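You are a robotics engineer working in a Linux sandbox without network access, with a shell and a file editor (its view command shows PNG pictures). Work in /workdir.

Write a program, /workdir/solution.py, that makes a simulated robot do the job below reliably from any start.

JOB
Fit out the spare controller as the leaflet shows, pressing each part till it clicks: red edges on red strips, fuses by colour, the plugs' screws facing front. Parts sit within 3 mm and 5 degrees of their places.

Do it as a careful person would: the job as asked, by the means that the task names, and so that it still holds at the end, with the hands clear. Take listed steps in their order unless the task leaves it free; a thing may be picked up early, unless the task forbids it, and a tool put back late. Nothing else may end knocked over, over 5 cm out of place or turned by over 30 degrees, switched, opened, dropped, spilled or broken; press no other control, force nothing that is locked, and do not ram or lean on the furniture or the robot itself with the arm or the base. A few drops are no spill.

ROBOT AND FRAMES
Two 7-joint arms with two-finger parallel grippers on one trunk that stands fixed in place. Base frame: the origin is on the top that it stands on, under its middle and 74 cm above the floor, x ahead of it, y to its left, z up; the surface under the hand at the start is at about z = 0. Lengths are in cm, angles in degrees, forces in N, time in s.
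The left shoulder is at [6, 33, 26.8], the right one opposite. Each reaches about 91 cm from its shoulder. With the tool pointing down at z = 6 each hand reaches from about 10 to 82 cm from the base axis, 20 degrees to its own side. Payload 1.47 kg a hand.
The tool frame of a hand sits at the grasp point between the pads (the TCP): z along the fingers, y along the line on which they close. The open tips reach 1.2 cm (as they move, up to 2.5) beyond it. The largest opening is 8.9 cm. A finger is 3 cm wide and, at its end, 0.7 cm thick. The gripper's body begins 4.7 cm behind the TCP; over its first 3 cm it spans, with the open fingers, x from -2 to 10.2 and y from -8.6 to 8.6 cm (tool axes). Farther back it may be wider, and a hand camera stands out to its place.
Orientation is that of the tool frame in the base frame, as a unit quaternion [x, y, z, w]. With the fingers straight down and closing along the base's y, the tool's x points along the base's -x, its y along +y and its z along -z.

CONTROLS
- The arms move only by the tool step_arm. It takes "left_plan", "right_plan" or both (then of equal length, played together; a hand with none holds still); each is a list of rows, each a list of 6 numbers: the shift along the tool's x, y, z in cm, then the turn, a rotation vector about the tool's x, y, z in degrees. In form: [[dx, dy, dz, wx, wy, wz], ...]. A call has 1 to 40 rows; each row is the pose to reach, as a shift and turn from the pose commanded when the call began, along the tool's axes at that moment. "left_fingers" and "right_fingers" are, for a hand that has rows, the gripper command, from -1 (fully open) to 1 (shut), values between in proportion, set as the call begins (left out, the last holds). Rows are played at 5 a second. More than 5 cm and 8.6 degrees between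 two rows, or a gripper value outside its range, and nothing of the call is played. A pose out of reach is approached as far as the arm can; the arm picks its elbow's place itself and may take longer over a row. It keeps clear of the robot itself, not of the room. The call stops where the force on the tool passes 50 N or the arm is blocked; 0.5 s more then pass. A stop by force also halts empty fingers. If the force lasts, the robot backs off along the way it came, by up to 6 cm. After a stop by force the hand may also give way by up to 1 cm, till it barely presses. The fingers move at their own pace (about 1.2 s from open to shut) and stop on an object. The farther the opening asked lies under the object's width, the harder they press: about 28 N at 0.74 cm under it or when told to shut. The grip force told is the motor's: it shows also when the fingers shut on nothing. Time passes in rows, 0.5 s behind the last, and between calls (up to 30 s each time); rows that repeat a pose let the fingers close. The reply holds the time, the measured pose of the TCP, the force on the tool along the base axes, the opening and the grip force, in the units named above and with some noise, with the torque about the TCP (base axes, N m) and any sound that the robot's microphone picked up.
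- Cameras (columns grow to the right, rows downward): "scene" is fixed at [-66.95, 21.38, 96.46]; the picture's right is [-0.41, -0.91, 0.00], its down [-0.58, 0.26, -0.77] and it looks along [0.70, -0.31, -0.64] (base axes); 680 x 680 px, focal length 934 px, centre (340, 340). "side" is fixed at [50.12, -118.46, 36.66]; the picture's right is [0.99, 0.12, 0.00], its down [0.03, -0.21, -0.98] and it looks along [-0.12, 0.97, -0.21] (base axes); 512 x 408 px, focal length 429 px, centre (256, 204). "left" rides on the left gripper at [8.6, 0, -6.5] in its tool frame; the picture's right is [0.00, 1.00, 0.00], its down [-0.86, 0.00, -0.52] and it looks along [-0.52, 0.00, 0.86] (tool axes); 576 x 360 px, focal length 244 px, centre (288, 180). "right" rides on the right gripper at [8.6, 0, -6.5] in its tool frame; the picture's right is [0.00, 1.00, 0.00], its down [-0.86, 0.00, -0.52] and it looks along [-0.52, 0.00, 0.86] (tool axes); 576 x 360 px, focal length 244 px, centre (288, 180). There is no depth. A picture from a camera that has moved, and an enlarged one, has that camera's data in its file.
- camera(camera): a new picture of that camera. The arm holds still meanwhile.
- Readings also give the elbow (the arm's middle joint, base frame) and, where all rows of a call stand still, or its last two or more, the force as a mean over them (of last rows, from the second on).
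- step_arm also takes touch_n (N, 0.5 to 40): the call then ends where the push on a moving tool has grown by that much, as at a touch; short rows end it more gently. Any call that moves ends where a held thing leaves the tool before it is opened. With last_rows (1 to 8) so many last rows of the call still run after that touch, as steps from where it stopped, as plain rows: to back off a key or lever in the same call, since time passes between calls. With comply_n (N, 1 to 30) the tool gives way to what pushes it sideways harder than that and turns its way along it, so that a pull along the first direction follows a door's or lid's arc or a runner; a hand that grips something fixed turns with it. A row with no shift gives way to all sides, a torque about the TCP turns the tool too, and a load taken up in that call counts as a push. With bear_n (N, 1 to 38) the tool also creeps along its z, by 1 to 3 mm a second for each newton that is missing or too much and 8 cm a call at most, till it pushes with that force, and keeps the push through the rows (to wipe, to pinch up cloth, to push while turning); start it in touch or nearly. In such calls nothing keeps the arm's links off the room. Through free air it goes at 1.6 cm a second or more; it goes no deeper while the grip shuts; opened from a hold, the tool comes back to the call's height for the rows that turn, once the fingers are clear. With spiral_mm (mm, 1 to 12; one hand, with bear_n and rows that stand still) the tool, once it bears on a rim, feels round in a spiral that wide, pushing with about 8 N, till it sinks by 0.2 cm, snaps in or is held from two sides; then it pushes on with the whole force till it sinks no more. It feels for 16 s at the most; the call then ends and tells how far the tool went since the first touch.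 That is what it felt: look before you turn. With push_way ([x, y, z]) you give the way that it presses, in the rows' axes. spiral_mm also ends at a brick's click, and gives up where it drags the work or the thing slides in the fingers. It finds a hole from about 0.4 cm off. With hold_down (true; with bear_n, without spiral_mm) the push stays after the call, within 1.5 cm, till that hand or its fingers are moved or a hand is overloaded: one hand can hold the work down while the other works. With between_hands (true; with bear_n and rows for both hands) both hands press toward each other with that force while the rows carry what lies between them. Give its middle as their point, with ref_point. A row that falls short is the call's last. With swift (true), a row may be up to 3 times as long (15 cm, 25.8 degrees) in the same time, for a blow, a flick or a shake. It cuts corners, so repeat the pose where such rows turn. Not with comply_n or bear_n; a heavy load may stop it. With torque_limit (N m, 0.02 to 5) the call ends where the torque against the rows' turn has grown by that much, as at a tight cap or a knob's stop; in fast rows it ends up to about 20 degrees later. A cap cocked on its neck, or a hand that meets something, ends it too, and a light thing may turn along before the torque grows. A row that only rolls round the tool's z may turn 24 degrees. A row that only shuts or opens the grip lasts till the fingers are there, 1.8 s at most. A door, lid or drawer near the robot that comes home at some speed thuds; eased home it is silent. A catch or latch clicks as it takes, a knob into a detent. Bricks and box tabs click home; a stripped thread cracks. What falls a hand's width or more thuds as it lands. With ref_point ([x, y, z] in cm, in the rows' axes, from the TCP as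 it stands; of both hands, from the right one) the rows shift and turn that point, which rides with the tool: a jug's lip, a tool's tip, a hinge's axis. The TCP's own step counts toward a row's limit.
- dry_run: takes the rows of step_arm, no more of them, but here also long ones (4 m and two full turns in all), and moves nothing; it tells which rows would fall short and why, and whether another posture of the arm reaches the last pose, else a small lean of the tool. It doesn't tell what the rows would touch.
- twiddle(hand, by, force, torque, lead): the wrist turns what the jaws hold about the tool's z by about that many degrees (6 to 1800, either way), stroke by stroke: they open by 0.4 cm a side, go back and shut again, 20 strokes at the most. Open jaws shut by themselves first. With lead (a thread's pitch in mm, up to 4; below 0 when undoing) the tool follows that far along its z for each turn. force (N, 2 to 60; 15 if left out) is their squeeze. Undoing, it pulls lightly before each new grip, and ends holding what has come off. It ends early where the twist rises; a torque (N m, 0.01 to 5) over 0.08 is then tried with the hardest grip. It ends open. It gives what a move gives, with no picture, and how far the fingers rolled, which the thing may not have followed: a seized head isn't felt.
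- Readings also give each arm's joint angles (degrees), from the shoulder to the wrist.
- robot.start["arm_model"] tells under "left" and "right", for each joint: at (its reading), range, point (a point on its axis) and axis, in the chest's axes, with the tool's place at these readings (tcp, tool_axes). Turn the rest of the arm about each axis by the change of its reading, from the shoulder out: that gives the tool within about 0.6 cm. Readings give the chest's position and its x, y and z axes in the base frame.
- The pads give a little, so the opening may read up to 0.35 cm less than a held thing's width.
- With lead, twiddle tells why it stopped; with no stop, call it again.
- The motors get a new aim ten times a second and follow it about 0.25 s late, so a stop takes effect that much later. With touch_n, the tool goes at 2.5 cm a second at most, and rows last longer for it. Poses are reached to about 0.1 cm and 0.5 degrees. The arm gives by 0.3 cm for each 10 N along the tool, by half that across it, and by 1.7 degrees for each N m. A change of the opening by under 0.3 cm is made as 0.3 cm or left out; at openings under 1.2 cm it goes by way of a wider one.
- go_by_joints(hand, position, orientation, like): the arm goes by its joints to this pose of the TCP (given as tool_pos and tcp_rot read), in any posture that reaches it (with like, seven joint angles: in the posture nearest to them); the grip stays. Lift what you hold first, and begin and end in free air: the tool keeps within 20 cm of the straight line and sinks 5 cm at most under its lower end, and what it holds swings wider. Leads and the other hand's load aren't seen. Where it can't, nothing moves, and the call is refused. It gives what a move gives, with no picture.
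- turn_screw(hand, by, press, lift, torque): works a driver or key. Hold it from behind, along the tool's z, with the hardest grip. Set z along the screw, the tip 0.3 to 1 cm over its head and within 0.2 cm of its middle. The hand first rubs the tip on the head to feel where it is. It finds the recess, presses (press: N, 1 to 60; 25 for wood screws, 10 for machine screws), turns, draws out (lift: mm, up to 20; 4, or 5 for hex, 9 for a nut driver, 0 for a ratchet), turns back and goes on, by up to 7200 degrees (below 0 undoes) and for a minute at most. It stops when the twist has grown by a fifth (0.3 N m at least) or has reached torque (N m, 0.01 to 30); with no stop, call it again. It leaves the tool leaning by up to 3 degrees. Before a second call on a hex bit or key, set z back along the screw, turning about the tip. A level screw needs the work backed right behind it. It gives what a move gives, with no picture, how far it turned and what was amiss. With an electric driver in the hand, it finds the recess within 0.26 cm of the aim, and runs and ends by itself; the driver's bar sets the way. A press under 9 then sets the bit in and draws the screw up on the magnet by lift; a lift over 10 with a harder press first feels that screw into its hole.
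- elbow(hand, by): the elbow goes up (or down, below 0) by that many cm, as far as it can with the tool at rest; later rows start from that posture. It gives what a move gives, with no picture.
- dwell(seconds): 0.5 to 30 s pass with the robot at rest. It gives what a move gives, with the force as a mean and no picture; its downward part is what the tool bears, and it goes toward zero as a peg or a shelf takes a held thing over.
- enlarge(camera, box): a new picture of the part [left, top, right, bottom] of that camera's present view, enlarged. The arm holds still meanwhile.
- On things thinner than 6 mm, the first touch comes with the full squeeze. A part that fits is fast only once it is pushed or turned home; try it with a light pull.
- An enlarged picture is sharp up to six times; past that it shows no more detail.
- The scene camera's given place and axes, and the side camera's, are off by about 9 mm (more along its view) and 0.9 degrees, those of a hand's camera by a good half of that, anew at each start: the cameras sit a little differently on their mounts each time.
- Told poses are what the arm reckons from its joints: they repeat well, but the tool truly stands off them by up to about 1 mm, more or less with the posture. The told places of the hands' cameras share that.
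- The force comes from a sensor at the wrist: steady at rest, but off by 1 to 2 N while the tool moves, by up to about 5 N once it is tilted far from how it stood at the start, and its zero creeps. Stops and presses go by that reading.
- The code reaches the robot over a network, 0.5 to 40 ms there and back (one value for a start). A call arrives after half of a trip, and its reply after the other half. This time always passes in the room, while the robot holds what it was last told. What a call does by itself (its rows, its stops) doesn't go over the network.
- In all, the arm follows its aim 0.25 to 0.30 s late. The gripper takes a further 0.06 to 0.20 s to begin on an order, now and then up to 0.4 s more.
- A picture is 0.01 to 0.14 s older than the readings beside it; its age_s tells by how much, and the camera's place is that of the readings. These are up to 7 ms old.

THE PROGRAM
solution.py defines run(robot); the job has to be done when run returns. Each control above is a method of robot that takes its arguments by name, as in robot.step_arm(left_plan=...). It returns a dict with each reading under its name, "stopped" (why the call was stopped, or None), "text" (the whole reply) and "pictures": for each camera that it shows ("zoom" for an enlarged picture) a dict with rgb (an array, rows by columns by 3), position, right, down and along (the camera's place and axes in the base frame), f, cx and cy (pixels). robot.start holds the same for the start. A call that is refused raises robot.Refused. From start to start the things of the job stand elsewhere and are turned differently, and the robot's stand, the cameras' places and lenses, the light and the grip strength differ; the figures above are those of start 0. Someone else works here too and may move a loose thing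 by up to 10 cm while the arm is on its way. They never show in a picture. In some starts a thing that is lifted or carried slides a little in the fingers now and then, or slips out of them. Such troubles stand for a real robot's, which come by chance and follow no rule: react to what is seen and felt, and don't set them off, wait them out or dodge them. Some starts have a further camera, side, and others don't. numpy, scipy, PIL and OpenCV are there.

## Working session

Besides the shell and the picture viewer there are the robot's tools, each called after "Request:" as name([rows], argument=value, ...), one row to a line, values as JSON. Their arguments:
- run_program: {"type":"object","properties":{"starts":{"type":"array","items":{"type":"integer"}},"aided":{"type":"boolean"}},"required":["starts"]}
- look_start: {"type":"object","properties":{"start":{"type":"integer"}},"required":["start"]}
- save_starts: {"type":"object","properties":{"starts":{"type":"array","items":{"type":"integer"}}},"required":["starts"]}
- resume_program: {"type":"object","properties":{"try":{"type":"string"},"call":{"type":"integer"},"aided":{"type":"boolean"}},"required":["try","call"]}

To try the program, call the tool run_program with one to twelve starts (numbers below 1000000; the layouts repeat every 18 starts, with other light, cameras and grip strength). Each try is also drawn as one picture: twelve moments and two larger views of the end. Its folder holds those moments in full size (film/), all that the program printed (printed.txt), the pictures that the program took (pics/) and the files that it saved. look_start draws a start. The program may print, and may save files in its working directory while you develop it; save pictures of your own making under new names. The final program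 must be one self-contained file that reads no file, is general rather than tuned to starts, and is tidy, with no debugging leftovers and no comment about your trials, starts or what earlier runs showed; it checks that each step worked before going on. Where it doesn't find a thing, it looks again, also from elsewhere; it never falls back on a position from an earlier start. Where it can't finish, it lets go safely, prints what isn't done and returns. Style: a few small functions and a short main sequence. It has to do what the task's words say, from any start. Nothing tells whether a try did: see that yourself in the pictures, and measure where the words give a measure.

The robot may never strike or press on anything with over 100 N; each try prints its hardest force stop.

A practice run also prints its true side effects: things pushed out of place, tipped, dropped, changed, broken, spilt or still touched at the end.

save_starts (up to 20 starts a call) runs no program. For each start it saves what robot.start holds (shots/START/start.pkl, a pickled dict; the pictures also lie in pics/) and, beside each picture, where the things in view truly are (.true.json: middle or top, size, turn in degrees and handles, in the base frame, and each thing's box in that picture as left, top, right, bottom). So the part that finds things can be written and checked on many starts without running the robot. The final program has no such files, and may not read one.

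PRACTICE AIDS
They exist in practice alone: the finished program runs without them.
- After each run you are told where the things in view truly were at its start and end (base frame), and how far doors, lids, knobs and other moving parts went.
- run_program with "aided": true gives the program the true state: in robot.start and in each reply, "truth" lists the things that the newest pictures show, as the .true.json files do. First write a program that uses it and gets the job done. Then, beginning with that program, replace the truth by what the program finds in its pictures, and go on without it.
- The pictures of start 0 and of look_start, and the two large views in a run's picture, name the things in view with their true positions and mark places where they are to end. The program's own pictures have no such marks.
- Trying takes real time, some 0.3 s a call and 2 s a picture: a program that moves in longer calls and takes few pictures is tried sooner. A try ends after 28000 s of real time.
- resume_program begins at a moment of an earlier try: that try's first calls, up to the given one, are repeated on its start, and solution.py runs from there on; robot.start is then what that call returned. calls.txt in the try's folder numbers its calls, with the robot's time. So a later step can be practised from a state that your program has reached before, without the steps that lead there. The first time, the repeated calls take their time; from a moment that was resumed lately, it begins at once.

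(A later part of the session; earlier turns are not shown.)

Request:
run_program(starts=[54,55,56,57,58,59,60,61])

```text
start 54: the program ran to its end; ended at 2868 s after 1392 calls; force stops 1, the hardest at 50 N; side effects: none; picture: runs/058_start54/film.png
truly, at the start (base frame, cm): stepper driver middle [27.2, -33.1, 0.7], turned 84.0 degrees; stepper driver middle [43.8, -23.6, 0.7], turned 151.0 degrees; stepper driver middle [22.8, -1.5, 0.7], turned 107.0 degrees; stepper driver middle [20.5, -27.1, 0.7], turned -97.0 degrees; processor board middle [37.1, -7.0, 0.7], turned 48.0 degrees; relay middle [10.3, 2.7, 0.9], turned 160.0 degrees; red fuse middle [53.1, -37.1, 1.4], turned -74.0 degrees; yellow fuse middle [52.0, -33.2, 1.4], turned -74.0 degrees; small terminal plug middle [44.6, -29.8, 0.7], turned 1.0 degrees; medium terminal plug middle [43.1, -13.9, 1.1], turned -44.0 degrees; large terminal plug middle [47.9, -26.6, 1.1], turned -54.0 degrees; fan bridge middle [72.6, -30.2, 2.2], turned -107.0 degrees; fan middle [41.0, -37.4, 0.8], turned -138.0 degrees; controller leaflet middle [56.4, -1.9, 13.3], turned -54.0 degrees; fuse holder middle [52.5, -35.1, 0.6], turned -74.0 degrees; belt idler middle [61.9, -56.2, 0.6], turned -45.0 degrees
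truly, at the end (base frame, cm): stepper driver middle [27.9, -14.8, 2.7], turned -45.0 degrees; stepper driver middle [25.9, -12.8, 2.7], turned -45.0 degrees; stepper driver middle [31.9, -18.7, 2.6], turned -46.0 degrees; stepper driver middle [29.9, -16.7, 2.6], turned -45.0 degrees; stepper driver middle [33.9, -20.7, 2.6], turned -45.0 degrees; processor board middle [22.7, -16.3, 2.2], turned -45.0 degrees; relay middle [27.1, -20.7, 3.1], turned -44.0 degrees; red fuse middle [29.8, -23.4, 2.4], turned -45.0 degrees; yellow fuse middle [31.7, -25.4, 2.4], turned 135.0 degrees; small terminal plug middle [6.4, -1.9, 0.8], turned 119.0 degrees; medium terminal plug middle [43.1, -13.9, 1.1], turned -44.0 degrees; large terminal plug middle [47.9, -26.6, 1.1], turned -54.0 degrees; fan bridge middle [72.6, -30.2, 2.2], turned -107.0 degrees; fan middle [41.0, -37.4, 0.8], turned -138.0 degrees
3-pole plug: the 3-pole plug slipped out of the fingers
3-pole plug: the 3-pole plug isn't where it should be in the fingers
3-pole plug: the 3-pole plug slipped out of the fingers
3-pole plug: the fingers missed the 3-pole plug
3-pole plug: no hand can get at the 3-pole plug
3-pole plug: the fingers missed the 3-pole plug
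3-pole plug: no hand can get at the 3-pole plug
3-pole plug: the 3-pole plug is nowhere to be found
3-pole plug: the 3-pole plug is nowhere to be found
3-pole plug: the 3-pole plug is nowhere to be found
Stopped: the 3-pole plug could not be handled. Not fitted: 3-pole plug, 4-pole plug, 6-pole plug, fan bridge, fan

start 55: the program ran to its end; ended at 1917 s after 1072 calls; force stops 0; side effects: none; picture: runs/058_start55/film.png
truly, at the start (base frame, cm): stepper driver middle [46.1, -13.1, 0.7], turned -71.0 degrees; stepper driver middle [45.3, 15.1, 0.7], turned -48.0 degrees; stepper driver middle [36.6, 12.2, 0.7], turned -99.0 degrees; stepper driver middle [17.3, -12.1, 0.7], turned -55.0 degrees; stepper driver middle [35.2, 7.0, 0.7], turned -11.0 degrees; processor board middle [24.3, 9.2, 0.7], turned -134.0 degrees; relay middle [39.7, -16.8, 0.9], turned -10.0 degrees; red fuse middle [38.5, -57.3, 0.2], turned 4.0 degrees; yellow fuse middle [25.5, -38.9, 0.2], turned -42.0 degrees; small terminal plug middle [33.0, -33.5, 0.7], turned -148.0 degrees; medium terminal plug middle [27.9, -26.4, 0.7], turned 28.0 degrees; large terminal plug middle [23.2, -29.0, 1.1], turned -90.0 degrees; fan bridge middle [40.2, -31.3, 2.2], turned -85.0 degrees; fan middle [22.1, -48.5, 0.8], turned 104.0 degrees; fuse holder middle [30.5, -44.5, 0.6], turned -90.0 degrees; controller leaflet middle [60.8, -8.0, 13.3], turned -95.0 degrees
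truly, at the end (base frame, cm): stepper driver middle [29.3, -7.4, 2.6], turned -91.0 degrees; stepper driver middle [29.3, -13.0, 2.6], turned -90.0 degrees; stepper driver middle [29.3, -15.8, 2.7], turned -90.0 degrees; stepper driver middle [29.3, -10.2, 2.6], turned -90.0 degrees; stepper driver middle [29.3, -18.6, 2.7], turned -90.0 degrees; processor board middle [24.5, -7.5, 2.1], turned -89.0 degrees; relay middle [24.4, -13.8, 3.0], turned 91.0 degrees; red fuse middle [24.5, -17.6, 2.4], turned -91.0 degrees; yellow fuse middle [24.5, -20.4, 2.4], turned 89.0 degrees; small terminal plug middle [33.5, -7.4, 2.4], turned -90.0 degrees; medium terminal plug middle [33.5, -12.2, 2.4], turned -90.0 degrees; large terminal plug middle [33.5, -18.0, 2.4], turned -90.0 degrees; fan bridge middle [29.3, -13.0, 3.4], turned -90.0 degrees; fan middle [29.3, -13.0, 5.8], turned -90.0 degrees; whale rib middle [19.5, 46.7, 5.1], turned 0.0 degrees; fuse holder middle [30.5, -44.5, 0.6], turned -90.0 degrees
relay: the relay is no longer where it was

start 56: the program ran to its end; ended at 1987 s after 1106 calls; force stops 0; side effects: none; picture: runs/058_start56/film.png
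truly, at the start (base frame, cm): stepper driver middle [28.8, -2.8, 0.7], turned 42.0 degrees; stepper driver middle [25.4, 26.1, 0.7], turned 37.0 degrees; stepper driver middle [31.3, 1.9, 0.7], turned -27.0 degrees; stepper driver middle [1.8, -19.0, 0.7], turned -169.0 degrees; stepper driver middle [21.7, -21.1, 0.8], turned 16.0 degrees; processor board middle [43.1, -14.9, 0.7], turned -86.0 degrees; relay middle [17.6, -0.8, 0.9], turned -29.0 degrees; red fuse middle [52.3, -44.4, 0.2], turned 108.0 degrees; yellow fuse middle [56.0, -29.9, 1.4], turned -41.0 degrees; small terminal plug middle [48.1, -23.5, 1.1], turned -66.0 degrees; medium terminal plug middle [37.2, -23.2, 0.7], turned -110.0 degrees; large terminal plug middle [32.9, -27.7, 1.1], turned -43.0 degrees; fan bridge middle [67.1, -16.7, 2.2], turned 118.0 degrees; fan middle [29.0, -42.8, 0.8], turned -40.0 degrees; fuse holder middle [57.5, -31.3, 0.6], turned -41.0 degrees; controller leaflet middle [46.3, 8.1, 13.3], turned -43.0 degrees
truly, at the end (base frame, cm): stepper driver middle [24.4, -11.3, 2.6], turned -45.0 degrees; stepper driver middle [28.3, -15.2, 2.6], turned -45.0 degrees; stepper driver middle [26.4, -13.2, 2.6], turned -45.0 degrees; stepper driver middle [30.3, -17.2, 2.7], turned -46.0 degrees; stepper driver middle [22.4, -9.2, 2.6], turned -45.0 degrees; processor board middle [19.1, -12.8, 2.2], turned -45.0 degrees; relay middle [23.5, -17.2, 3.0], turned 135.0 degrees; red fuse middle [26.2, -19.9, 2.4], turned 135.0 degrees; yellow fuse middle [28.2, -21.8, 2.4], turned -45.0 degrees; small terminal plug middle [25.4, -6.3, 2.4], turned -45.0 degrees; medium terminal plug middle [28.8, -9.7, 2.4], turned -45.0 degrees; large terminal plug middle [32.9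, -13.8, 2.4], turned -45.0 degrees; fan bridge middle [26.4, -13.2, 3.4], turned 135.0 degrees; fan middle [26.4, -13.2, 5.8], turned 46.0 degrees; controller leaflet middle [46.3, 8.1, 13.3], turned -43.0 degrees
stepper driver 2: the stepper driver 2 is no longer where it was

start 57: the program ran to its end; ended at 14543 s after 2468 calls; force stops 0; side effects: none; picture: runs/058_start57/film.png
truly, at the start (base frame, cm): stepper driver middle [25.7, -26.0, 0.7], turned 83.0 degrees; stepper driver middle [18.6, -2.4, 0.7], turned 110.0 degrees; stepper driver middle [29.5, -12.7, 0.7], turned -62.0 degrees; stepper driver middle [50.9, -30.0, 0.7], turned 169.0 degrees; stepper driver middle [46.9, -19.7, 0.7], turned -154.0 degrees; processor board middle [36.8, -8.0, 0.7], turned -94.0 degrees; relay middle [26.6, -4.3, 0.9], turned -134.0 degrees; red fuse middle [57.0, -55.8, 1.4], turned -18.0 degrees; yellow fuse middle [52.0, -44.0, 0.2], turned -88.0 degrees; small terminal plug middle [43.0, -45.0, 1.1], turned -22.0 degrees; medium terminal plug middle [33.0, -38.4, 0.7], turned -144.0 degrees; large terminal plug middle [50.6, -15.8, 0.7], turned -73.0 degrees; fan bridge middle [76.0, -28.4, 2.2], turned -54.0 degrees; fan middle [57.7, -37.3, 0.8], turned 128.0 degrees; controller leaflet middle [55.2, 2.0, 13.3], turned -50.0 degrees; fuse holder middle [55.1, -55.2, 0.6], turned -18.0 degrees
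truly, at the end (base frame, cm): stepper driver middle [25.7, -26.0, 0.7], turned 83.0 degrees; stepper driver middle [18.6, -2.4, 0.7], turned 110.0 degrees; stepper driver middle [29.5, -12.7, 0.7], turned -62.0 degrees; stepper driver middle [50.9, -30.0, 0.7], turned 169.0 degrees; stepper driver middle [46.9, -19.7, 0.7], turned -154.0 degrees; processor board middle [36.8, -8.0, 0.7], turned -94.0 degrees; relay middle [26.6, -4.3, 0.9], turned -134.0 degrees; red fuse middle [57.0, -55.8, 1.4], turned -18.0 degrees; yellow fuse middle [52.0, -44.0, 0.2], turned -88.0 degrees; small terminal plug middle [43.0, -45.0, 1.1], turned -22.0 degrees; medium terminal plug middle [33.0, -38.4, 0.7], turned -144.0 degrees; large terminal plug middle [50.6, -15.8, 0.7], turned -73.0 degrees; fan bridge middle [76.0, -28.4, 2.2], turned -54.0 degrees; fan middle [57.7, -37.3, 0.8], turned 128.0 degrees
stepper driver 1: no hand can get at the stepper driver 1
stepper driver 1: no hand can get at the stepper driver 1
stepper driver 1: no hand can get at the stepper driver 1
stepper driver 1: no hand can get at the stepper driver 1
stepper driver 1: no hand can get at the stepper driver 1
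stepper driver 1: no hand can get at the stepper driver 1
stepper driver 1: no hand can get at the stepper driver 1
stepper driver 1: no hand can get at the stepper driver 1
stepper driver 1: no hand can get at the stepper driver 1
stepper driver 1: no hand can get at the stepper driver 1
Stopped: the stepper driver 1 could not be handled. Not fitted: stepper driver 1, stepper driver 2, stepper driver 3, stepper driver 4, stepper driver 5, processor board, relay, red fuse, yellow fuse, 3-pole plug, 4-pole plug, 6-pole plug, fan bridge, fan

start 58: the program ran to its end; ended at 2060 s after 1150 calls; force stops 0; side effects: none; picture: runs/058_start58/film.png
truly, at the start (base frame, cm): stepper driver middle [46.0, -17.2, 0.7], turned -6.0 degrees; stepper driver middle [22.1, -28.4, 0.7], turned 136.0 degrees; stepper driver middle [31.3, 22.8, 0.7], turned -65.0 degrees; stepper driver middle [34.7, -4.1, 0.7], turned -78.0 degrees; stepper driver middle [6.7, -20.4, 0.7], turned 134.0 degrees; processor board middle [40.7, -9.8, 0.7], turned 159.0 degrees; relay middle [14.0, 0.4, 0.9], turned -118.0 degrees; red fuse middle [50.4, -48.2, 0.2], turned -42.0 degrees; yellow fuse middle [47.2, -26.3, 0.2], turned 135.0 degrees; small terminal plug middle [45.1, -24.8, 1.1], turned -60.0 degrees; medium terminal plug middle [40.0, -29.4, 0.7], turned 29.0 degrees; large terminal plug middle [51.5, -22.9, 0.7], turned 54.0 degrees; fan bridge middle [38.8, -40.8, 2.2], turned -65.0 degrees; fan middle [66.2, -28.0, 0.8], turned 65.0 degrees; controller leaflet middle [49.0, 3.0, 13.3], turned -43.0 degrees; fuse holder middle [53.0, -38.2, 0.6], turned -45.0 degrees
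truly, at the end (base frame, cm): stepper driver middle [33.9, -20.7, 2.6], turned -45.0 degrees; stepper driver middle [27.9, -14.8, 2.6], turned -45.0 degrees; stepper driver middle [31.9, -18.7, 2.6], turned -45.0 degrees; stepper driver middle [25.9, -12.8, 2.6], turned -45.0 degrees; stepper driver middle [29.9, -16.7, 2.6], turned -45.0 degrees; processor board middle [22.7, -16.3, 2.1], turned -45.0 degrees; relay middle [27.1, -20.7, 3.0], turned 135.0 degrees; red fuse middle [29.8, -23.4, 2.4], turned 136.0 degrees; yellow fuse middle [31.7, -25.4, 2.4], turned 135.0 degrees; small terminal plug middle [28.9, -9.8, 2.4], turned -45.0 degrees; medium terminal plug middle [32.3, -13.2, 2.4], turned -45.0 degrees; large terminal plug middle [36.4, -17.3, 2.4], turned -45.0 degrees; fan bridge middle [29.9, -16.7, 3.4], turned -45.0 degrees; fan middle [29.9, -16.7, 5.8], turned 135.0 degrees; controller leaflet middle [49.0, 3.0, 13.3], turned -43.0 degrees

start 59: the program ran to its end; ended at 1977 s after 1086 calls; force stops 0; side effects: none; picture: runs/058_start59/film.png
truly, at the start (base frame, cm): stepper driver middle [30.3, 8.8, 0.7], turned 111.0 degrees; stepper driver middle [30.4, 1.4, 0.7], turned -35.0 degrees; stepper driver middle [24.7, 25.7, 0.7], turned 80.0 degrees; stepper driver middle [46.5, 18.0, 0.7], turned -19.0 degrees; stepper driver middle [27.3, 19.7, 0.7], turned 171.0 degrees; processor board middle [39.5, 28.7, 0.7], turned -144.0 degrees; relay middle [32.4, 13.9, 0.9], turned -31.0 degrees; red fuse middle [29.7, -46.1, 1.4], turned -79.0 degrees; yellow fuse middle [28.9, -42.2, 1.4], turned -79.0 degrees; small terminal plug middle [17.5, -28.4, 1.1], turned -98.0 degrees; medium terminal plug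 middle [17.2, -14.3, 1.1], turned -73.0 degrees; large terminal plug middle [32.9, -27.9, 1.1], turned -99.0 degrees; fan bridge middle [52.3, -42.4, 2.2], turned 133.0 degrees; fan middle [36.7, -51.2, 0.8], turned 121.0 degrees; controller leaflet middle [53.6, -9.3, 13.3], turned -90.0 degrees; fuse holder middle [29.3, -44.1, 0.6], turned -79.0 degrees
truly, at the end (base frame, cm): stepper driver middle [29.3, -13.0, 2.6], turned -90.0 degrees; stepper driver middle [29.3, -7.4, 2.6], turned -89.0 degrees; stepper driver middle [29.3, -15.8, 2.6], turned -90.0 degrees; stepper driver middle [29.3, -10.2, 2.6], turned -90.0 degrees; stepper driver middle [29.3, -18.6, 2.6], turned -90.0 degrees; processor board middle [24.5, -7.5, 2.1], turned -90.0 degrees; relay middle [24.5, -13.8, 3.0], turned 90.0 degrees; red fuse middle [24.5, -17.6, 2.4], turned -90.0 degrees; yellow fuse middle [24.5, -20.4, 2.4], turned -90.0 degrees; small terminal plug middle [33.5, -7.4, 2.4], turned -89.0 degrees; medium terminal plug middle [33.5, -12.2, 2.4], turned -90.0 degrees; large terminal plug middle [33.5, -18.0, 2.4], turned -90.0 degrees; fan bridge middle [29.3, -13.0, 3.4], turned -90.0 degrees; fan middle [29.3, -13.0, 5.8], turned 180.0 degrees; whale rib middle [19.5, 46.7, 5.1], turned 0.0 degrees; fuse holder middle [29.4, -44.1, 0.6], turned -80.0 degrees
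stepper driver 4: the stepper driver 4 slipped out of the fingers
stepper driver 4: the stepper driver 4 slipped out of the fingers

start 60: the program ran to its end; ended at 1984 s after 1050 calls; force stops 0; side effects: none; picture: runs/058_start60/film.png
truly, at the start (base frame, cm): stepper driver middle [18.6, -13.4, 0.7], turned -145.0 degrees; stepper driver middle [3.9, 15.9, 0.7], turned -121.0 degrees; stepper driver middle [16.8, -0.9, 0.7], turned -7.0 degrees; stepper driver middle [34.8, -31.4, 0.7], turned 175.0 degrees; stepper driver middle [50.4, -15.4, 0.7], turned -155.0 degrees; processor board middle [6.0, 6.4, 0.7], turned -153.0 degrees; relay middle [24.7, 18.3, 0.9], turned -135.0 degrees; red fuse middle [46.8, -48.2, 1.4], turned -75.0 degrees; yellow fuse middle [47.2, -30.1, 0.2], turned -19.0 degrees; small terminal plug middle [50.5, -28.2, 1.1], turned -72.0 degrees; medium terminal plug middle [44.3, -25.1, 1.1], turned -10.0 degrees; large terminal plug middle [42.8, -34.8, 1.1], turned -55.0 degrees; fan bridge middle [67.6, -16.9, 2.2], turned -131.0 degrees; fan middle [63.0, -38.7, 0.8], turned 84.0 degrees; controller leaflet middle [51.2, 4.7, 13.3], turned -42.0 degrees; fuse holder middle [46.2, -46.3, 0.6], turned -75.0 degrees
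truly, at the end (base frame, cm): stepper driver middle [25.9, -12.8, 2.7], turned -45.0 degrees; stepper driver middle [33.9, -20.7, 2.6], turned -45.0 degrees; stepper driver middle [31.9, -18.7, 2.6], turned -45.0 degrees; stepper driver middle [27.9, -14.7, 2.6], turned -45.0 degrees; stepper driver middle [29.9, -16.7, 2.6], turned -45.0 degrees; processor board middle [22.7, -16.3, 2.1], turned -45.0 degrees; relay middle [27.1, -20.7, 3.1], turned -44.0 degrees; red fuse middle [29.8, -23.4, 2.4], turned -45.0 degrees; yellow fuse middle [31.8, -25.4, 2.4], turned 135.0 degrees; small terminal plug middle [28.9, -9.8, 2.4], turned -46.0 degrees; medium terminal plug middle [32.3, -13.2, 2.4], turned -45.0 degrees; large terminal plug middle [36.4, -17.3, 2.4], turned -45.0 degrees; fan bridge middle [29.9, -16.7, 3.4], turned -45.0 degrees; fan middle [29.9, -16.7, 5.8], turned 135.0 degrees; fuse holder middle [46.2, -46.3, 0.6], turned -75.0 degrees

start 61: the program ran to its end; ended at 2140 s after 1175 calls; force stops 0; side effects: none; picture: runs/058_start61/film.png
truly, at the start (base frame, cm): stepper driver middle [21.7, 25.0, 0.7], turned 123.0 degrees; stepper driver middle [26.7, -2.5, 0.7], turned 117.0 degrees; stepper driver middle [8.3, 21.6, 0.7], turned -66.0 degrees; stepper driver middle [8.5, 8.9, 0.7], turned 144.0 degrees; stepper driver middle [28.3, -22.0, 0.7], turned -167.0 degrees; processor board middle [24.9, 29.7, 0.7], turned 178.0 degrees; relay middle [31.6, 10.5, 0.9], turned -124.0 degrees; red fuse middle [19.8, -39.8, 0.2], turned -82.0 degrees; yellow fuse middle [20.7, -32.1, 1.4], turned -113.0 degrees; small terminal plug middle [27.8, -12.3, 1.1], turned -105.0 degrees; medium terminal plug middle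 [21.9, -19.3, 0.7], turned 62.0 degrees; large terminal plug middle [13.4, -18.2, 1.1], turned -73.0 degrees; fan bridge middle [42.4, -35.3, 2.2], turned 174.0 degrees; fan middle [30.8, -47.0, 0.8], turned -136.0 degrees; controller leaflet middle [49.0, -2.8, 13.3], turned -92.0 degrees; fuse holder middle [19.9, -33.9, 0.6], turned -113.0 degrees
truly, at the end (base frame, cm): stepper driver middle [19.3, -8.6, 2.6], turned -90.0 degrees; stepper driver middle [19.3, -0.2, 2.6], turned -90.0 degrees; stepper driver middle [19.3, -5.8, 2.6], turned -90.0 degrees; stepper driver middle [19.3, -3.0, 2.6], turned -91.0 degrees; stepper driver middle [19.3, 2.6, 2.6], turned -90.0 degrees; processor board middle [14.5, 2.5, 2.1], turned -89.0 degrees; relay middle [14.5, -3.8, 3.0], turned -90.0 degrees; red fuse middle [14.5, -7.6, 2.4], turned 90.0 degrees; yellow fuse middle [14.5, -10.4, 2.4], turned -90.0 degrees; small terminal plug middle [23.5, 2.6, 2.4], turned -90.0 degrees; medium terminal plug middle [23.5, -2.2, 2.4], turned -90.0 degrees; large terminal plug middle [23.5, -8.0, 2.4], turned -90.0 degrees; fan bridge middle [19.3, -3.0, 3.4], turned -90.0 degrees; fan middle [19.3, -3.0, 5.8], turned -90.0 degrees; fuse holder middle [19.9, -33.9, 0.6], turned -113.0 degrees; belt idler middle [19.2, -53.5, 0.6], turned -90.0 degrees
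red fuse: the other hand missed the red fuse
6-pole plug: the hand finds no way to the seat of the 6-pole plug
```

```bash
cd /workdir && grep -v "guess\|ways \[\]" runs/058_start57/dbg.txt | cut -c1-200 | head -70; echo; awk '/===== 3-pole/,0' runs/058_start54/dbg.txt | grep -v "guess\|ways \[\]" | cut -c1-200 | head -150
```

```text
calib left [ 35.929 -24.848   0.24    0.009   0.16  -44.869] 0.86423165 18.1
calib left [ 36.557 -24.998   0.171  -0.321   0.225 -44.908] 0.8645477 21.3
calib left [ 36.36  -24.006   0.006  -0.26   -0.024 -44.786] 0.8703714 27.2
calib right [ 36.108 -24.589   0.076  -0.086   0.342 -45.55 ] 0.86004204 35.5
calib right [ 36.133 -24.534   0.09   -0.167   0.678 -45.354] 0.83395123 37.9
calib right [ 36.503 -24.809   0.135  -0.398  -0.009 -45.571] 0.86008596 40.3
calib right [ 36.642 -24.219   0.067   0.114  -0.311 -45.304] 0.8418973 46.9
calib right [ 36.757 -24.355   0.036   0.067  -0.321 -45.517] 0.9023468 49.2
resid [[-0.01  -0.075  0.01  -0.064 -0.03   0.019]
 [-0.039 -0.073 -0.018 -0.132 -0.025 -0.038]
 [-0.03  -0.088  0.043 -0.161 -0.037  0.025]
 [ 0.005  0.02  -0.023  0.051  0.013 -0.003]
 [ 0.022  0.057  0.033 -0.08   0.126 -0.018]
 [ 0.027  0.038  0.043  0.06  -0.003 -0.052]
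 [ 0.012  0.035  0.02  -0.149 -0.047  0.035]
 [ 0.011  0.053 -0.057  0.102  0.021  0.03 ]] [array([-0.163, -0.492, -0.179, -0.006,  0.02 ,  0.309]), array([ 0.123, -0.127, -0.016, -0.108,  0.511, -0.14 ])]
board [ 36.403 -24.497   0.052  -0.089   0.024 -45.112]
inspect right [ 36.  -24.2   1. ] fan bridge quality 0.13 t=86 False
inspect right [ 34.4 -28.2   1. ] fan bridge quality 0.00 t=102 False
inspect right [ 79.  -28.5   1. ] fan bridge quality 0.70 t=129 False
===== stepper driver 1 t=128.9 cpu 62
inspect right [ 46.4 -20.1   1. ] stepper driver 1 quality 0.77 t=152 False
ways ['2.6 r low 1.4', '2.7 l low 1.4', '3.2 r low 1.4', '3.5 l low 1.4']
ways ['1.2 r loose 1.4', '1.3 l loose 1.4', '1.3 r loose 1.4', '1.4 l loose 1.4']
ways ['4.0 r loose 1.4', '4.0 r loose 1.4', '4.1 r loose 1.4', '4.1 r loose 1.4']
ways ['4.9 r loose 1.4', '4.9 r loose 1.4', '4.9 r loose 1.4', '4.9 r loose 1.4']
ways ['5.7 r loose 1.4', '5.7 r loose 1.4', '5.7 r loose 1.4', '5.7 r loose 1.4']
ways ['6.2 r loose 1.4', '6.3 r loose 1.4', '6.4 r loose 1.4', '6.4 r loose 1.4']
ways ['7.5 r loose 1.4', '7.6 r loose 1.4', '7.6 r loose 1.4', '7.6 r loose 1.4']
ways ['8.2 r loose 1.4', '8.2 r loose 1.4', '8.3 r loose 1.4', '8.3 r loose 1.4']
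ways ['8.7 r loose 1.4', '8.7 r loose 1.4', '8.7 r loose 1.4', '8.7 r loose 1.4']
ways ['8.9 r loose 1.4', '8.9 r loose 1.4', '9.0 r loose 1.4', '9.0 r loose 1.4']
ways ['9.2 r loose 1.4', '9.2 r loose 1.4', '9.3 r loose 1.4', '9.3 r loose 1.4']
ways ['9.5 r loose 1.4', '9.5 r loose 1.4', '9.5 r loose 1.4', '9.5 r loose 1.4']
ways ['9.7 r loose 1.4', '9.7 r loose 1.4', '9.7 r loose 1.4', '9.8 r loose 1.4']
ways ['9.9 r loose 1.4', '9.9 r loose 1.4', '9.9 r loose 1.4', '9.9 r loose 1.4']
ways ['10.2 r loose 1.4', '10.2 r loose 1.4', '10.2 r loose 1.4', '10.2 r loose 1.4']
ways ['10.3 r loose 1.4', '10.3 r loose 1.4', '10.4 r loose 1.4', '10.4 r loose 1.4']
ways ['10.5 r loose 1.4', '10.5 r loose 1.4', '10.5 r loose 1.4', '10.5 r loose 1.4']
ways ['10.8 r loose 1.4', '10.8 r loose 1.4', '10.8 r loose 1.4', '10.8 r loose 1.4']
ways ['11.0 r loose 1.4', '11.0 r loose 1.4', '11.0 r loose 1.4', '11.0 r loose 1.4']
ways ['11.2 r loose 1.4', '11.2 r loose 1.4', '11.2 r loose 1.4', '11.2 r loose 1.4']
ways ['11.4 r loose 1.4', '11.4 r loose 1.4', '11.4 r loose 1.4', '11.4 r loose 1.4']
ways ['11.7 r loose 1.4', '11.7 r loose 1.4', '11.7 r loose 1.4', '11.7 r loose 1.4']
ways ['12.1 r loose 1.4', '12.2 r loose 1.4', '12.2 r loose 1.4', '12.2 r loose 1.4']
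ways ['12.4 r loose 1.4', '12.5 r loose 1.4', '12.5 r loose 1.4', '12.5 r loose 1.4']
ways ['13.1 r loose 1.4', '13.2 r loose 1.4', '13.3 l loose 1.4', '13.5 r loose 1.4']
inspect right [ 50.6 -15.9   1. ] 6-pole plug quality 0.73 t=2018 False
ways ['1.6 l loose 1.4', '1.9 l loose 1.4', '2.0 l loose 1.4', '2.3 l loose 1.4']
ways ['3.7 r loose 1.4', '3.7 r loose 1.4', '3.8 r loose 1.4', '3.9 r loose 1.4']
ways ['4.4 r loose 1.4', '4.5 r loose 1.4', '4.5 r loose 1.4', '4.5 r loose 1.4']
ways ['4.7 r loose 1.4', '4.7 r loose 1.4', '4.8 r loose 1.4', '4.8 r loose 1.4']
ways ['5.1 r loose 1.4', '5.1 r loose 1.4', '5.1 r loose 1.4', '5.2 r loose 1.4']
ways ['5.4 r loose 1.4', '5.5 r loose 1.4', '5.5 r loose 1.4', '5.5 r loose 1.4']
ways ['5.6 r loose 1.4', '5.7 r loose 1.4', '5.7 r loose 1.4', '5.7 r loose 1.4']
ways ['5.9 r loose 1.4', '6.0 r loose 1.4', '6.0 r loose 1.4', '6.0 r loose 1.4']
ways ['6.1 r loose 1.4', '6.2 r loose 1.4', '6.2 r loose 1.4', '6.3 r loose 1.4']
ways ['6.6 r loose 1.4', '6.7 r loose 1.4', '6.7 r loose 1.4', '6.7 r loose 1.4']
ways ['6.9 r loose 1.4', '7.0 r loose 1.4', '7.0 r loose 1.4', '7.0 r loose 1.4']
ways ['7.4 r loose 1.4', '7.4 r loose 1.4', '7.5 r loose 1.4', '7.5 r loose 1.4']
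ways ['8.0 r loose 1.4', '8.1 r loose 1.4', '8.2 r loose 1.4', '8.3 r loose 1.4']
ways ['8.8 r loose 1.4', '8.8 r loose 1.4', '8.8 r loose 1.4', '8.9 r loose 1.4']
ways ['9.4 r loose 1.4', '9.4 r loose 1.4', '9.4 r loose 1.4', '9.4 r loose 1.4']
ways ['9.7 r loose 1.4', '9.7 r loose 1.4', '9.7 r loose 1.4', '9.7 r loose 1.4']
ways ['10.0 r loose 1.4', '10.0 r loose 1.4', '10.0 r loose 1.4', '10.0 r loose 1.4']
ways ['10.2 r loose 1.4', '10.3 r loose 1.4', '10.3 r loose 1.4', '10.3 r loose 1.4']
ways ['10.5 r loose 1.4', '10.6 r loose 1.4', '10.6 r loose 1.4', '10.6 r loose 1.4']
ways ['10.7 r loose 1.4', '10.8 r loose 1.4', '10.8 r loose 1.4', '10.8 r loose 1.4']
ways ['10.9 r loose 1.4', '11.0 r loose 1.4', '11.0 r loose 1.4', '11.0 r loose 1.4']
ways ['11.1 r loose 1.4', '11.2 r loose 1.4', '11.2 r loose 1.4', '11.2 r loose 1.4']

===== 3-pole plug t=1255.3 cpu 321
   ~ go_by_joints #748 t=1259.8 ['hardest press of base, trunk or arm so far: 99 N']
   ~ go_by_joints #749 t=1261.4 ['hardest press of base, trunk or arm so far: 99 N']
   ~ step_arm #750 t=1262.2 ['hardest press of base, trunk or arm so far: 99 N']
   ~ go_by_joints #751 t=1264.4 ['hardest press of base, trunk or arm so far: 99 N']
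   ~ step_arm #753 t=1265.2 ['hardest press of base, trunk or arm so far: 99 N']
   ~ go_by_joints #754 t=1266.7 ['hardest press of base, trunk or arm so far: 99 N']
   ~ go_by_joints #757 t=1268.7 ['hardest press of base, trunk or arm so far: 99 N']
inspect right [ 43.  -13.9   1. ] 4-pole plug quality 0.72 t=1269 False
   ~ step_arm #759 t=1299.5 ['hardest press of base, trunk or arm so far: 99 N']
   ~ go_by_joints #760 t=1301.4 ['hardest press of base, trunk or arm so far: 99 N']
   ~ go_by_joints #763 t=1303.1 ['hardest press of base, trunk or arm so far: 99 N']
inspect right [ 44.6 -29.7   1. ] 3-pole plug quality 0.73 t=1303 False
ways ['1.9 r low 1.4', '2.7 l low 1.4', '3.2 r low 1.4', '3.4 l low 1.4']
   ~ step_arm #765 t=1334.7 ['hardest press of base, trunk or arm so far: 99 N']
   ~ go_by_joints #766 t=1336.5 ['hardest press of base, trunk or arm so far: 99 N']
   ~ step_arm #767 t=1337.7 ['hardest press of base, trunk or arm so far: 99 N']
hover right [ 0.03 -0.01 -0.08  0.12  0.06  0.  ] share 0.78 tilt 1
   ~ step_arm #769 t=1338.8 ['hardest press of base, trunk or arm so far: 99 N']
   ~ step_arm #770 t=1339.8 ['hardest press of base, trunk or arm so far: 99 N']
   ~ step_arm #771 t=1340.8 ['hardest press of base, trunk or arm so far: 99 N']
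   ~ step_arm #772 t=1341.7 ['hardest press of base, trunk or arm so far: 99 N']
   ~ step_arm #773 t=1343.7 ['hardest press of base, trunk or arm so far: 99 N']
   ~ step_arm #774 t=1345.0 ['hardest press of base, trunk or arm so far: 99 N']
grasp 1.53 1.524 22.0 [-0.9  0.2 -0.1]
   ~ step_arm #775 t=1345.8 ['hardest press of base, trunk or arm so far: 99 N']
   ~ step_arm #776 t=1347.6 ['hardest press of base, trunk or arm so far: 99 N']
   ~ step_arm #777 t=1348.4 ['hardest press of base, trunk or arm so far: 99 N']
   ~ go_by_joints #778 t=1352.3 ['hardest press of base, trunk or arm so far: 99 N']
   ~ go_by_joints #779 t=1354.3 ['hardest press of base, trunk or arm so far: 99 N']
   ~ go_by_joints #780 t=1356.0 ['hardest press of base, trunk or arm so far: 99 N']
   ~ go_by_joints #781 t=1358.1 ['hardest press of base, trunk or arm so far: 99 N']
track [[-0.23, 0.14, 0.13, 0.56, 0.87, -0.01], [0.0, 0.0, 0.0, 0.0, -0.0, 0.0], [-0.07, -0.13, 0.02, 0.0, 0.0, -0.01]] [0.61  0.702]
   [o048]
facing 3-pole plug 2 False 0.490
   ~ step_arm #784 t=1360.2 ['hardest press of base, trunk or arm so far: 99 N']
   ~ step_arm #785 t=1361.8 ['hardest press of base, trunk or arm so far: 99 N']
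   ~ step_arm #786 t=1363.2 ['hardest press of base, trunk or arm so far: 99 N']
take 1.53 1.524 [-2.8  0.7  1.8] [-0.6 -0.3 -0.5] [0. 0. 0. 0. 0. 0.]
   ~ step_arm #787 t=1364.4 ['hardest press of base, trunk or arm so far: 99 N']
   ~ step_arm #788 t=1365.9 ['hardest press of base, trunk or arm so far: 99 N']
   ~ go_by_joints #789 t=1367.4 ['hardest press of base, trunk or arm so far: 99 N']
   ~ go_by_joints #790 t=1369.0 ['hardest press of base, trunk or arm so far: 99 N']
   ~ go_by_joints #791 t=1371.1 ['hardest press of base, trunk or arm so far: 99 N']
REFUSED left [ 64.8  11.3 -11.4 135.3 -13.7 -15.   37. ] [ 61.904  12.21    0.002 123.5    -0.063  44.166 107.043]
   ~ go_by_joints #792 t=1372.7 ['hardest press of base, trunk or arm so far: 99 N']
   ~ go_by_joints #793 t=1374.2 ['hardest press of base, trunk or arm so far: 99 N']
track [[0.06, -0.07, 0.09, 0.15, 1.39, -0.12], [0.0, -0.0, 0.0, 0.0, 0.0, -0.0]] [0.481]
   [o049]
facing 3-pole plug 1 False 0.014
   ~ step_arm #795 t=1376.0 ['hardest press of base, trunk or arm so far: 99 N', 'stopped in row 3 (left hand): the held thing left the tool; the commanded pose is now the measured o']
TROUBLE 3-pole plug the 3-pole plug slipped out of the fingers t=1376
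   ~ step_arm #796 t=1377.2 ['hardest press of base, trunk or arm so far: 99 N']
   ~ step_arm #797 t=1379.0 ['hardest press of base, trunk or arm so far: 99 N']
   ~ step_arm #798 t=1380.2 ['hardest press of base, trunk or arm so far: 99 N']
   ~ step_arm #799 t=1381.7 ['hardest press of base, trunk or arm so far: 99 N']
   ~ go_by_joints #800 t=1383.1 ['hardest press of base, trunk or arm so far: 99 N']
   ~ go_by_joints #801 t=1385.2 ['hardest press of base, trunk or arm so far: 99 N']
   ~ go_by_joints #802 t=1389.0 ['hardest press of base, trunk or arm so far: 99 N']
   ~ go_by_joints #803 t=1391.8 ['hardest press of base, trunk or arm so far: 99 N']
strays [[29.1, -9.6, 2.2]] [3.5]
   ~ go_by_joints #805 t=1392.8 ['hardest press of base, trunk or arm so far: 99 N']
   ~ go_by_joints #807 t=1394.7 ['hardest press of base, trunk or arm so far: 99 N']
stray [  29.    -9.7    4.2  -69.2 -164.2    6.8] quality 0.45
ways ['2.8 r low 1.4', '3.4 r low 1.4', '3.5 l low 1.4', '3.5 l low 1.4']
   ~ step_arm #809 t=1426.3 ['hardest press of base, trunk or arm so far: 99 N']
   ~ go_by_joints #810 t=1427.5 ['hardest press of base, trunk or arm so far: 99 N']
   ~ step_arm #811 t=1428.6 ['hardest press of base, trunk or arm so far: 99 N']
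hover right [-0.03 -0.06  0.   -0.53  0.27  1.57] share 0.37 tilt 5
   ~ step_arm #813 t=1429.8 ['hardest press of base, trunk or arm so far: 99 N']
   ~ step_arm #814 t=1431.8 ['hardest press of base, trunk or arm so far: 99 N']
   ~ step_arm #815 t=1433.1 ['hardest press of base, trunk or arm so far: 99 N']
grasp 1.36 1.3 23.1 [-1.1  0.   0. ]
   ~ step_arm #816 t=1433.9 ['hardest press of base, trunk or arm so far: 99 N']
   ~ step_arm #817 t=1435.7 ['hardest press of base, trunk or arm so far: 99 N']
   ~ step_arm #818 t=1436.9 ['hardest press of base, trunk or arm so far: 99 N']
   ~ go_by_joints #819 t=1439.6 ['hardest press of base, trunk or arm so far: 99 N']
   ~ go_by_joints #820 t=1441.5 ['hardest press of base, trunk or arm so far: 99 N']
   ~ go_by_joints #821 t=1443.0 ['hardest press of base, trunk or arm so far: 99 N']
   ~ go_by_joints #822 t=1444.7 ['hardest press of base, trunk or arm so far: 99 N']
track [[-0.11, -0.1, 0.16, 0.13, 1.22, 0.28], [0.0, -0.0, 0.0, 0.0, -0.0, -0.0], [-0.05, 0.0, -0.01, -0.01, 0.0, 0.01]] [0.347 0.289]
   [o050]
facing 3-pole plug 2 False 0.026
   ~ step_arm #825 t=1447.0 ['hardest press of base, trunk or arm so far: 99 N']
   ~ step_arm #826 t=1448.6 ['hardest press of base, trunk or arm so far: 99 N']
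   ~ step_arm #827 t=1449.9 ['hardest press of base, trunk or arm so far: 99 N']
take 1.53 1.524 [-3.   0.6  1.9] [-0.6 -2.  -0.2] [0. 0. 0. 0. 0. 0.]
   ~ step_arm #828 t=1451.3 ['hardest press of base, trunk or arm so far: 99 N']
   ~ step_arm #829 t=1453.1 ['hardest press of base, trunk or arm so far: 99 N']
   ~ go_by_joints #830 t=1455.0 ['hardest press of base, trunk or arm so far: 99 N']
   ~ go_by_joints #831 t=1456.8 ['hardest press of base, trunk or arm so far: 99 N']
   ~ go_by_joints #832 t=1459.1 ['hardest press of base, trunk or arm so far: 99 N']
   ~ go_by_joints #833 t=1460.8 ['hardest press of base, trunk or arm so far: 99 N']
   ~ go_by_joints #834 t=1462.5 ['hardest press of base, trunk or arm so far: 99 N']
track [[-0.07, -0.06, -0.07, -0.4, 1.13, 0.28], [-0.0, -0.0, -0.0, -0.0, 0.0, 0.0]] [0.244]
   [o051]
TROUBLE 3-pole plug the 3-pole plug isn't where it should be in the fingers t=1462
   ~ step_arm #836 t=1463.7 ['hardest press of base, trunk or arm so far: 99 N']
   ~ go_by_joints #837 t=1465.2 ['hardest press of base, trunk or arm so far: 99 N']
put down [27.  6.  0.] 0 49
   ~ step_arm #839 t=1466.6 ['hardest press of base, trunk or arm so far: 99 N']
   ~ step_arm #840 t=1469.1 ['hardest press of base, trunk or arm so far: 99 N']
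   ~ step_arm #841 t=1470.3 ['hardest press of base, trunk or arm so far: 99 N']
   ~ step_arm #842 t=1472.1 ['hardest press of base, trunk or arm so far: 99 N']
   ~ step_arm #843 t=1473.6 ['hardest press of base, trunk or arm so far: 99 N']
   ~ go_by_joints #844 t=1475.0 ['hardest press of base, trunk or arm so far: 99 N']
   ~ go_by_joints #845 t=1476.5 ['hardest press of base, trunk or arm so far: 99 N']
   ~ go_by_joints #846 t=1478.0 ['hardest press of base, trunk or arm so far: 99 N']
   ~ go_by_joints #847 t=1479.9 ['hardest press of base, trunk or arm so far: 99 N']
strays [] []
   ~ step_arm #849 t=1480.8 ['hardest press of base, trunk or arm so far: 99 N']
   ~ go_by_joints #850 t=1483.3 ['hardest press of base, trunk or arm so far: 99 N']
   ~ go_by_joints #853 t=1485.8 ['hardest press of base, trunk or arm so far: 99 N']
inspect right [ 47.9 -26.6   1. ] 6-pole plug quality 0.72 t=1486 False
   ~ step_arm #855 t=1516.7 ['hardest press of base, trunk or arm so far: 99 N']
   ~ go_by_joints #856 t=1518.5 ['hardest press of base, trunk or arm so far: 99 N']
   ~ go_by_joints #859 t=1520.6 ['hardest press of base, trunk or arm so far: 99 N']
inspect right [27.1  6.1  1. ] 3-pole plug quality 0.73 t=1521 False
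ways ['3.5 l low 1.4', '3.6 l low 1.4', '3.7 r low 1.4', '3.9 r low 1.4']
   ~ step_arm #861 t=1551.9 ['hardest press of base, trunk or arm so far: 99 N']
   ~ go_by_joints #862 t=1553.6 ['hardest press of base, trunk or arm so far: 99 N']
   ~ go_by_joints #863 t=1555.2 ['hardest press of base, trunk or arm so far: 99 N']
   ~ go_by_joints #864 t=1556.6 ['hardest press of base, trunk or arm so far: 99 N']
   ~ go_by_joints #865 t=1557.9 ['hardest press of base, trunk or arm so far: 99 N']
   ~ step_arm #866 t=1559.1 ['hardest press of base, trunk or arm so far: 99 N']
hover left [-0.01 -0.05  0.01 -0.23  0.31  0.2 ] share 0.78 tilt 0
   ~ step_arm #868 t=1560.2 ['hardest press of base, trunk or arm so far: 99 N']
   ~ step_arm #869 t=1561.2 ['hardest press of base, trunk or arm so far: 99 N']
   ~ step_arm #870 t=1562.2 ['hardest press of base, trunk or arm so far: 99 N']
   ~ step_arm #871 t=1563.2 ['hardest press of base, trunk or arm so far: 99 N']
   ~ step_arm #872 t=1565.1 ['hardest press of base, trunk or arm so far: 99 N']
   ~ step_arm #873 t=1566.5 ['hardest press of base, trunk or arm so far: 99 N']
grasp 1.27 1.3 20.9 [-0.6  0.6  0.2]
   ~ step_arm #874 t=1567.3 ['hardest press of base, trunk or arm so far: 99 N']
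   ~ step_arm #875 t=1569.0 ['hardest press of base, trunk or arm so far: 99 N']
   ~ step_arm #876 t=1570.7 ['hardest press of base, trunk or arm so far: 99 N']
   ~ go_by_joints #877 t=1572.7 ['hardest press of base, trunk or arm so far: 99 N']
   ~ go_by_joints #878 t=1575.8 ['heard: thud', 'hardest press of base, trunk or arm so far: 99 N', 'stopped (left hand): the held thing left the tool; the commanded pose is now the measured one']
TROUBLE 3-pole plug the 3-pole plug slipped out of the fingers t=1576
   ~ step_arm #879 t=1577.0 ['hardest press of base, trunk or arm so far: 99 N']
   ~ step_arm #880 t=1578.0 ['hardest press of base, trunk or arm so far: 99 N']
   ~ step_arm #881 t=1579.5 ['hardest press of base, trunk or arm so far: 99 N']
   ~ go_by_joints #882 t=1581.8 ['hardest press of base, trunk or arm so far: 99 N']
   ~ go_by_joints #883 t=1583.5 ['hardest press of base, trunk or arm so far: 99 N']
   ~ go_by_joints #884 t=1585.0 ['hardest press of base, trunk or arm so far: 99 N']
strays [] []
   ~ step_arm #886 t=1585.9 ['hardest press of base, trunk or arm so far: 99 N']
   ~ go_by_joints #887 t=1588.1 ['hardest press of base, trunk or arm so far: 99 N']
   ~ step_arm #889 t=1589.0 ['hardest press of base, trunk or arm so far: 99 N']
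   ~ go_by_joints #890 t=1590.8 ['hardest press of base, trunk or arm so far: 99 N']
```

```bash
cd /workdir && ls -la --time-style=full-iso runs/058_start*/printed.txt | cut -c30-; for s in 54 55 56 57 58 59 60 61; do echo $s $(grep -c "hardest press" runs/058_start$s/dbg.txt) $(grep -o "hardest press[^']*" runs/058_start$s/dbg.txt | sort | uniq | tr '\n' ';'); done; grep -l "hardest press" runs/04*/dbg.txt runs/05*/dbg.txt; n=$(grep -n "hardest press" runs/058_start54/dbg.txt | head -1 | cut -d: -f1); sed -n "$((n-25)),$((n+25))p" runs/058_start54/dbg.txt | grep -v guess | cut -c1-420
```

```text
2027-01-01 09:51:07.901392162 +0000 runs/058_start54/printed.txt
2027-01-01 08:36:23.029202998 +0000 runs/058_start55/printed.txt
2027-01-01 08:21:45.361165979 +0000 runs/058_start56/printed.txt
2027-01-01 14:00:26.178023078 +0000 runs/058_start57/printed.txt
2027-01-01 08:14:49.057148420 +0000 runs/058_start58/printed.txt
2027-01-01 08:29:18.449185090 +0000 runs/058_start59/printed.txt
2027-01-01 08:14:49.114403041 +0000 runs/058_start60/printed.txt
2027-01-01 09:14:18.917298991 +0000 runs/058_start61/printed.txt
54 813 hardest press of base, trunk or arm so far: 99 N;
55 0
56 0
57 0
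58 0
59 0
60 0
61 0
runs/058_start54/dbg.txt
inspect right [ 27.2 -32.3   1. ] stepper driver 2 quality 0.86 t=226 False
ways ['2.4 l low 1.4', '2.9 r low 1.4', '2.9 l low 1.4', '3.9 r low 1.4']
hover left [ 0.   -0.05  0.01 -0.    0.34 -0.02] share 0.86 tilt 15
grasp 2.04 2.03 27.7 [-0.1  0.3  0.2]
track [[0.13, 0.02, -0.07, 0.57, -0.01, 0.11], [0.0, 0.0, -0.0, -0.0, -0.0, -0.0], [-0.01, -0.03, -0.03, 0.03, 0.03, 0.04]] [0.823 0.657]
   [o006]
facing stepper driver 2 2 False 1.102
take 1.32 1.3 [-1.1 -1.4 -0.1] [-0.7  0.7  1.2] [0. 0. 0. 0. 0. 0.]
   ~ step_arm #183 t=277.9 ['the left forearm leant on something, up to 101 N', 'hardest press of base, trunk or arm so far: 99 N', 'stopped in row 6 (left hand): the arm was blocked (forearm on something outside); the commanded pose']
   BUMP {} [('left_tool_pos', [30.08, 10.25, 15.56]), ('left_wrist_force', [-1.4, 0.3, 1.4]), ('left_joint angles', [81.1, -47.1, -43.9, 166.8, 123.4, -4.6, 5.8]), ('right_tool_pos', [33.4, 3.03, 15.48]), ('right_wrist_force', [-0.5, -0.8, -0.4]), ('right_joint angles', [48.4, -7.8, -0.3, 146.9, 68.0, 25.8, -117.3]), ("left joints allow a turn about the tool's z of", [220.0, -240.0])]
   ~ go_by_joints #184 t=279.9 ['hardest press of base, trunk or arm so far: 99 N']
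   ~ go_by_joints #185 t=281.6 ['hardest press of base, trunk or arm so far: 99 N']
   ~ go_by_joints #186 t=282.9 ['hardest press of base, trunk or arm so far: 99 N']
   ~ go_by_joints #187 t=287.6 ['hardest press of base, trunk or arm so far: 99 N']
track [[-0.11, 0.04, -0.07, -0.85, -0.28, -0.43], [-0.0, 0.0, -0.0, -0.0, -0.0, -0.0]] [0.896]
   [o007]
facing stepper driver 2 1 False 0.224
   ~ step_arm #189 t=289.3 ['hardest press of base, trunk or arm so far: 99 N']
   ~ step_arm #190 t=290.8 ['hardest press of base, trunk or arm so far: 99 N']
   ~ go_by_joints #191 t=294.3 ['hardest press of base, trunk or arm so far: 99 N']
   ~ go_by_joints #192 t=295.7 ['hardest press of base, trunk or arm so far: 99 N']
watch True hidden 0.21 own 0.24 bearing -1
   ~ step_arm #193 t=296.7 ['hardest press of base, trunk or arm so far: 99 N']
track [[-0.03, 0.01, -0.02, 1.6, -0.46, 0.15], [0.03, -0.01, -0.01, 0.05, 0.0, -0.02], [-0.04, -0.0, 0.05, 0.13, -0.05, 0.06]] [0.709 0.765 0.773 0.819]
   [o008]
facing stepper driver 2 2 True 0.504
   ~ step_arm #196 t=300.6 ['hardest press of base, trunk or arm so far: 99 N']
track [[-0.0, 0.01, -0.0, 0.42, -0.45, -0.16], [0.03, -0.01, 0.01, 0.06, 0.02, -0.02], [-0.04, -0.0, 0.05, 0.14, -0.05, 0.06]] [0.694 0.768 0.802 0.806]
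   [o009]
facing stepper driver 2 2 True 0.569
   ~ step_arm #199 t=304.5 ['hardest press of base, trunk or arm so far: 99 N']
   ~ step_arm #200 t=305.5 ['hardest press of base, trunk or arm so far: 99 N']
lined [ 0.03  0.04  0.81  0.26 -0.16  0.16] rim 0.58 seat [-2.8   0.8   1.47]
   ~ step_arm #201 t=307.5 ['hardest press of base, trunk or arm so far: 99 N']
```

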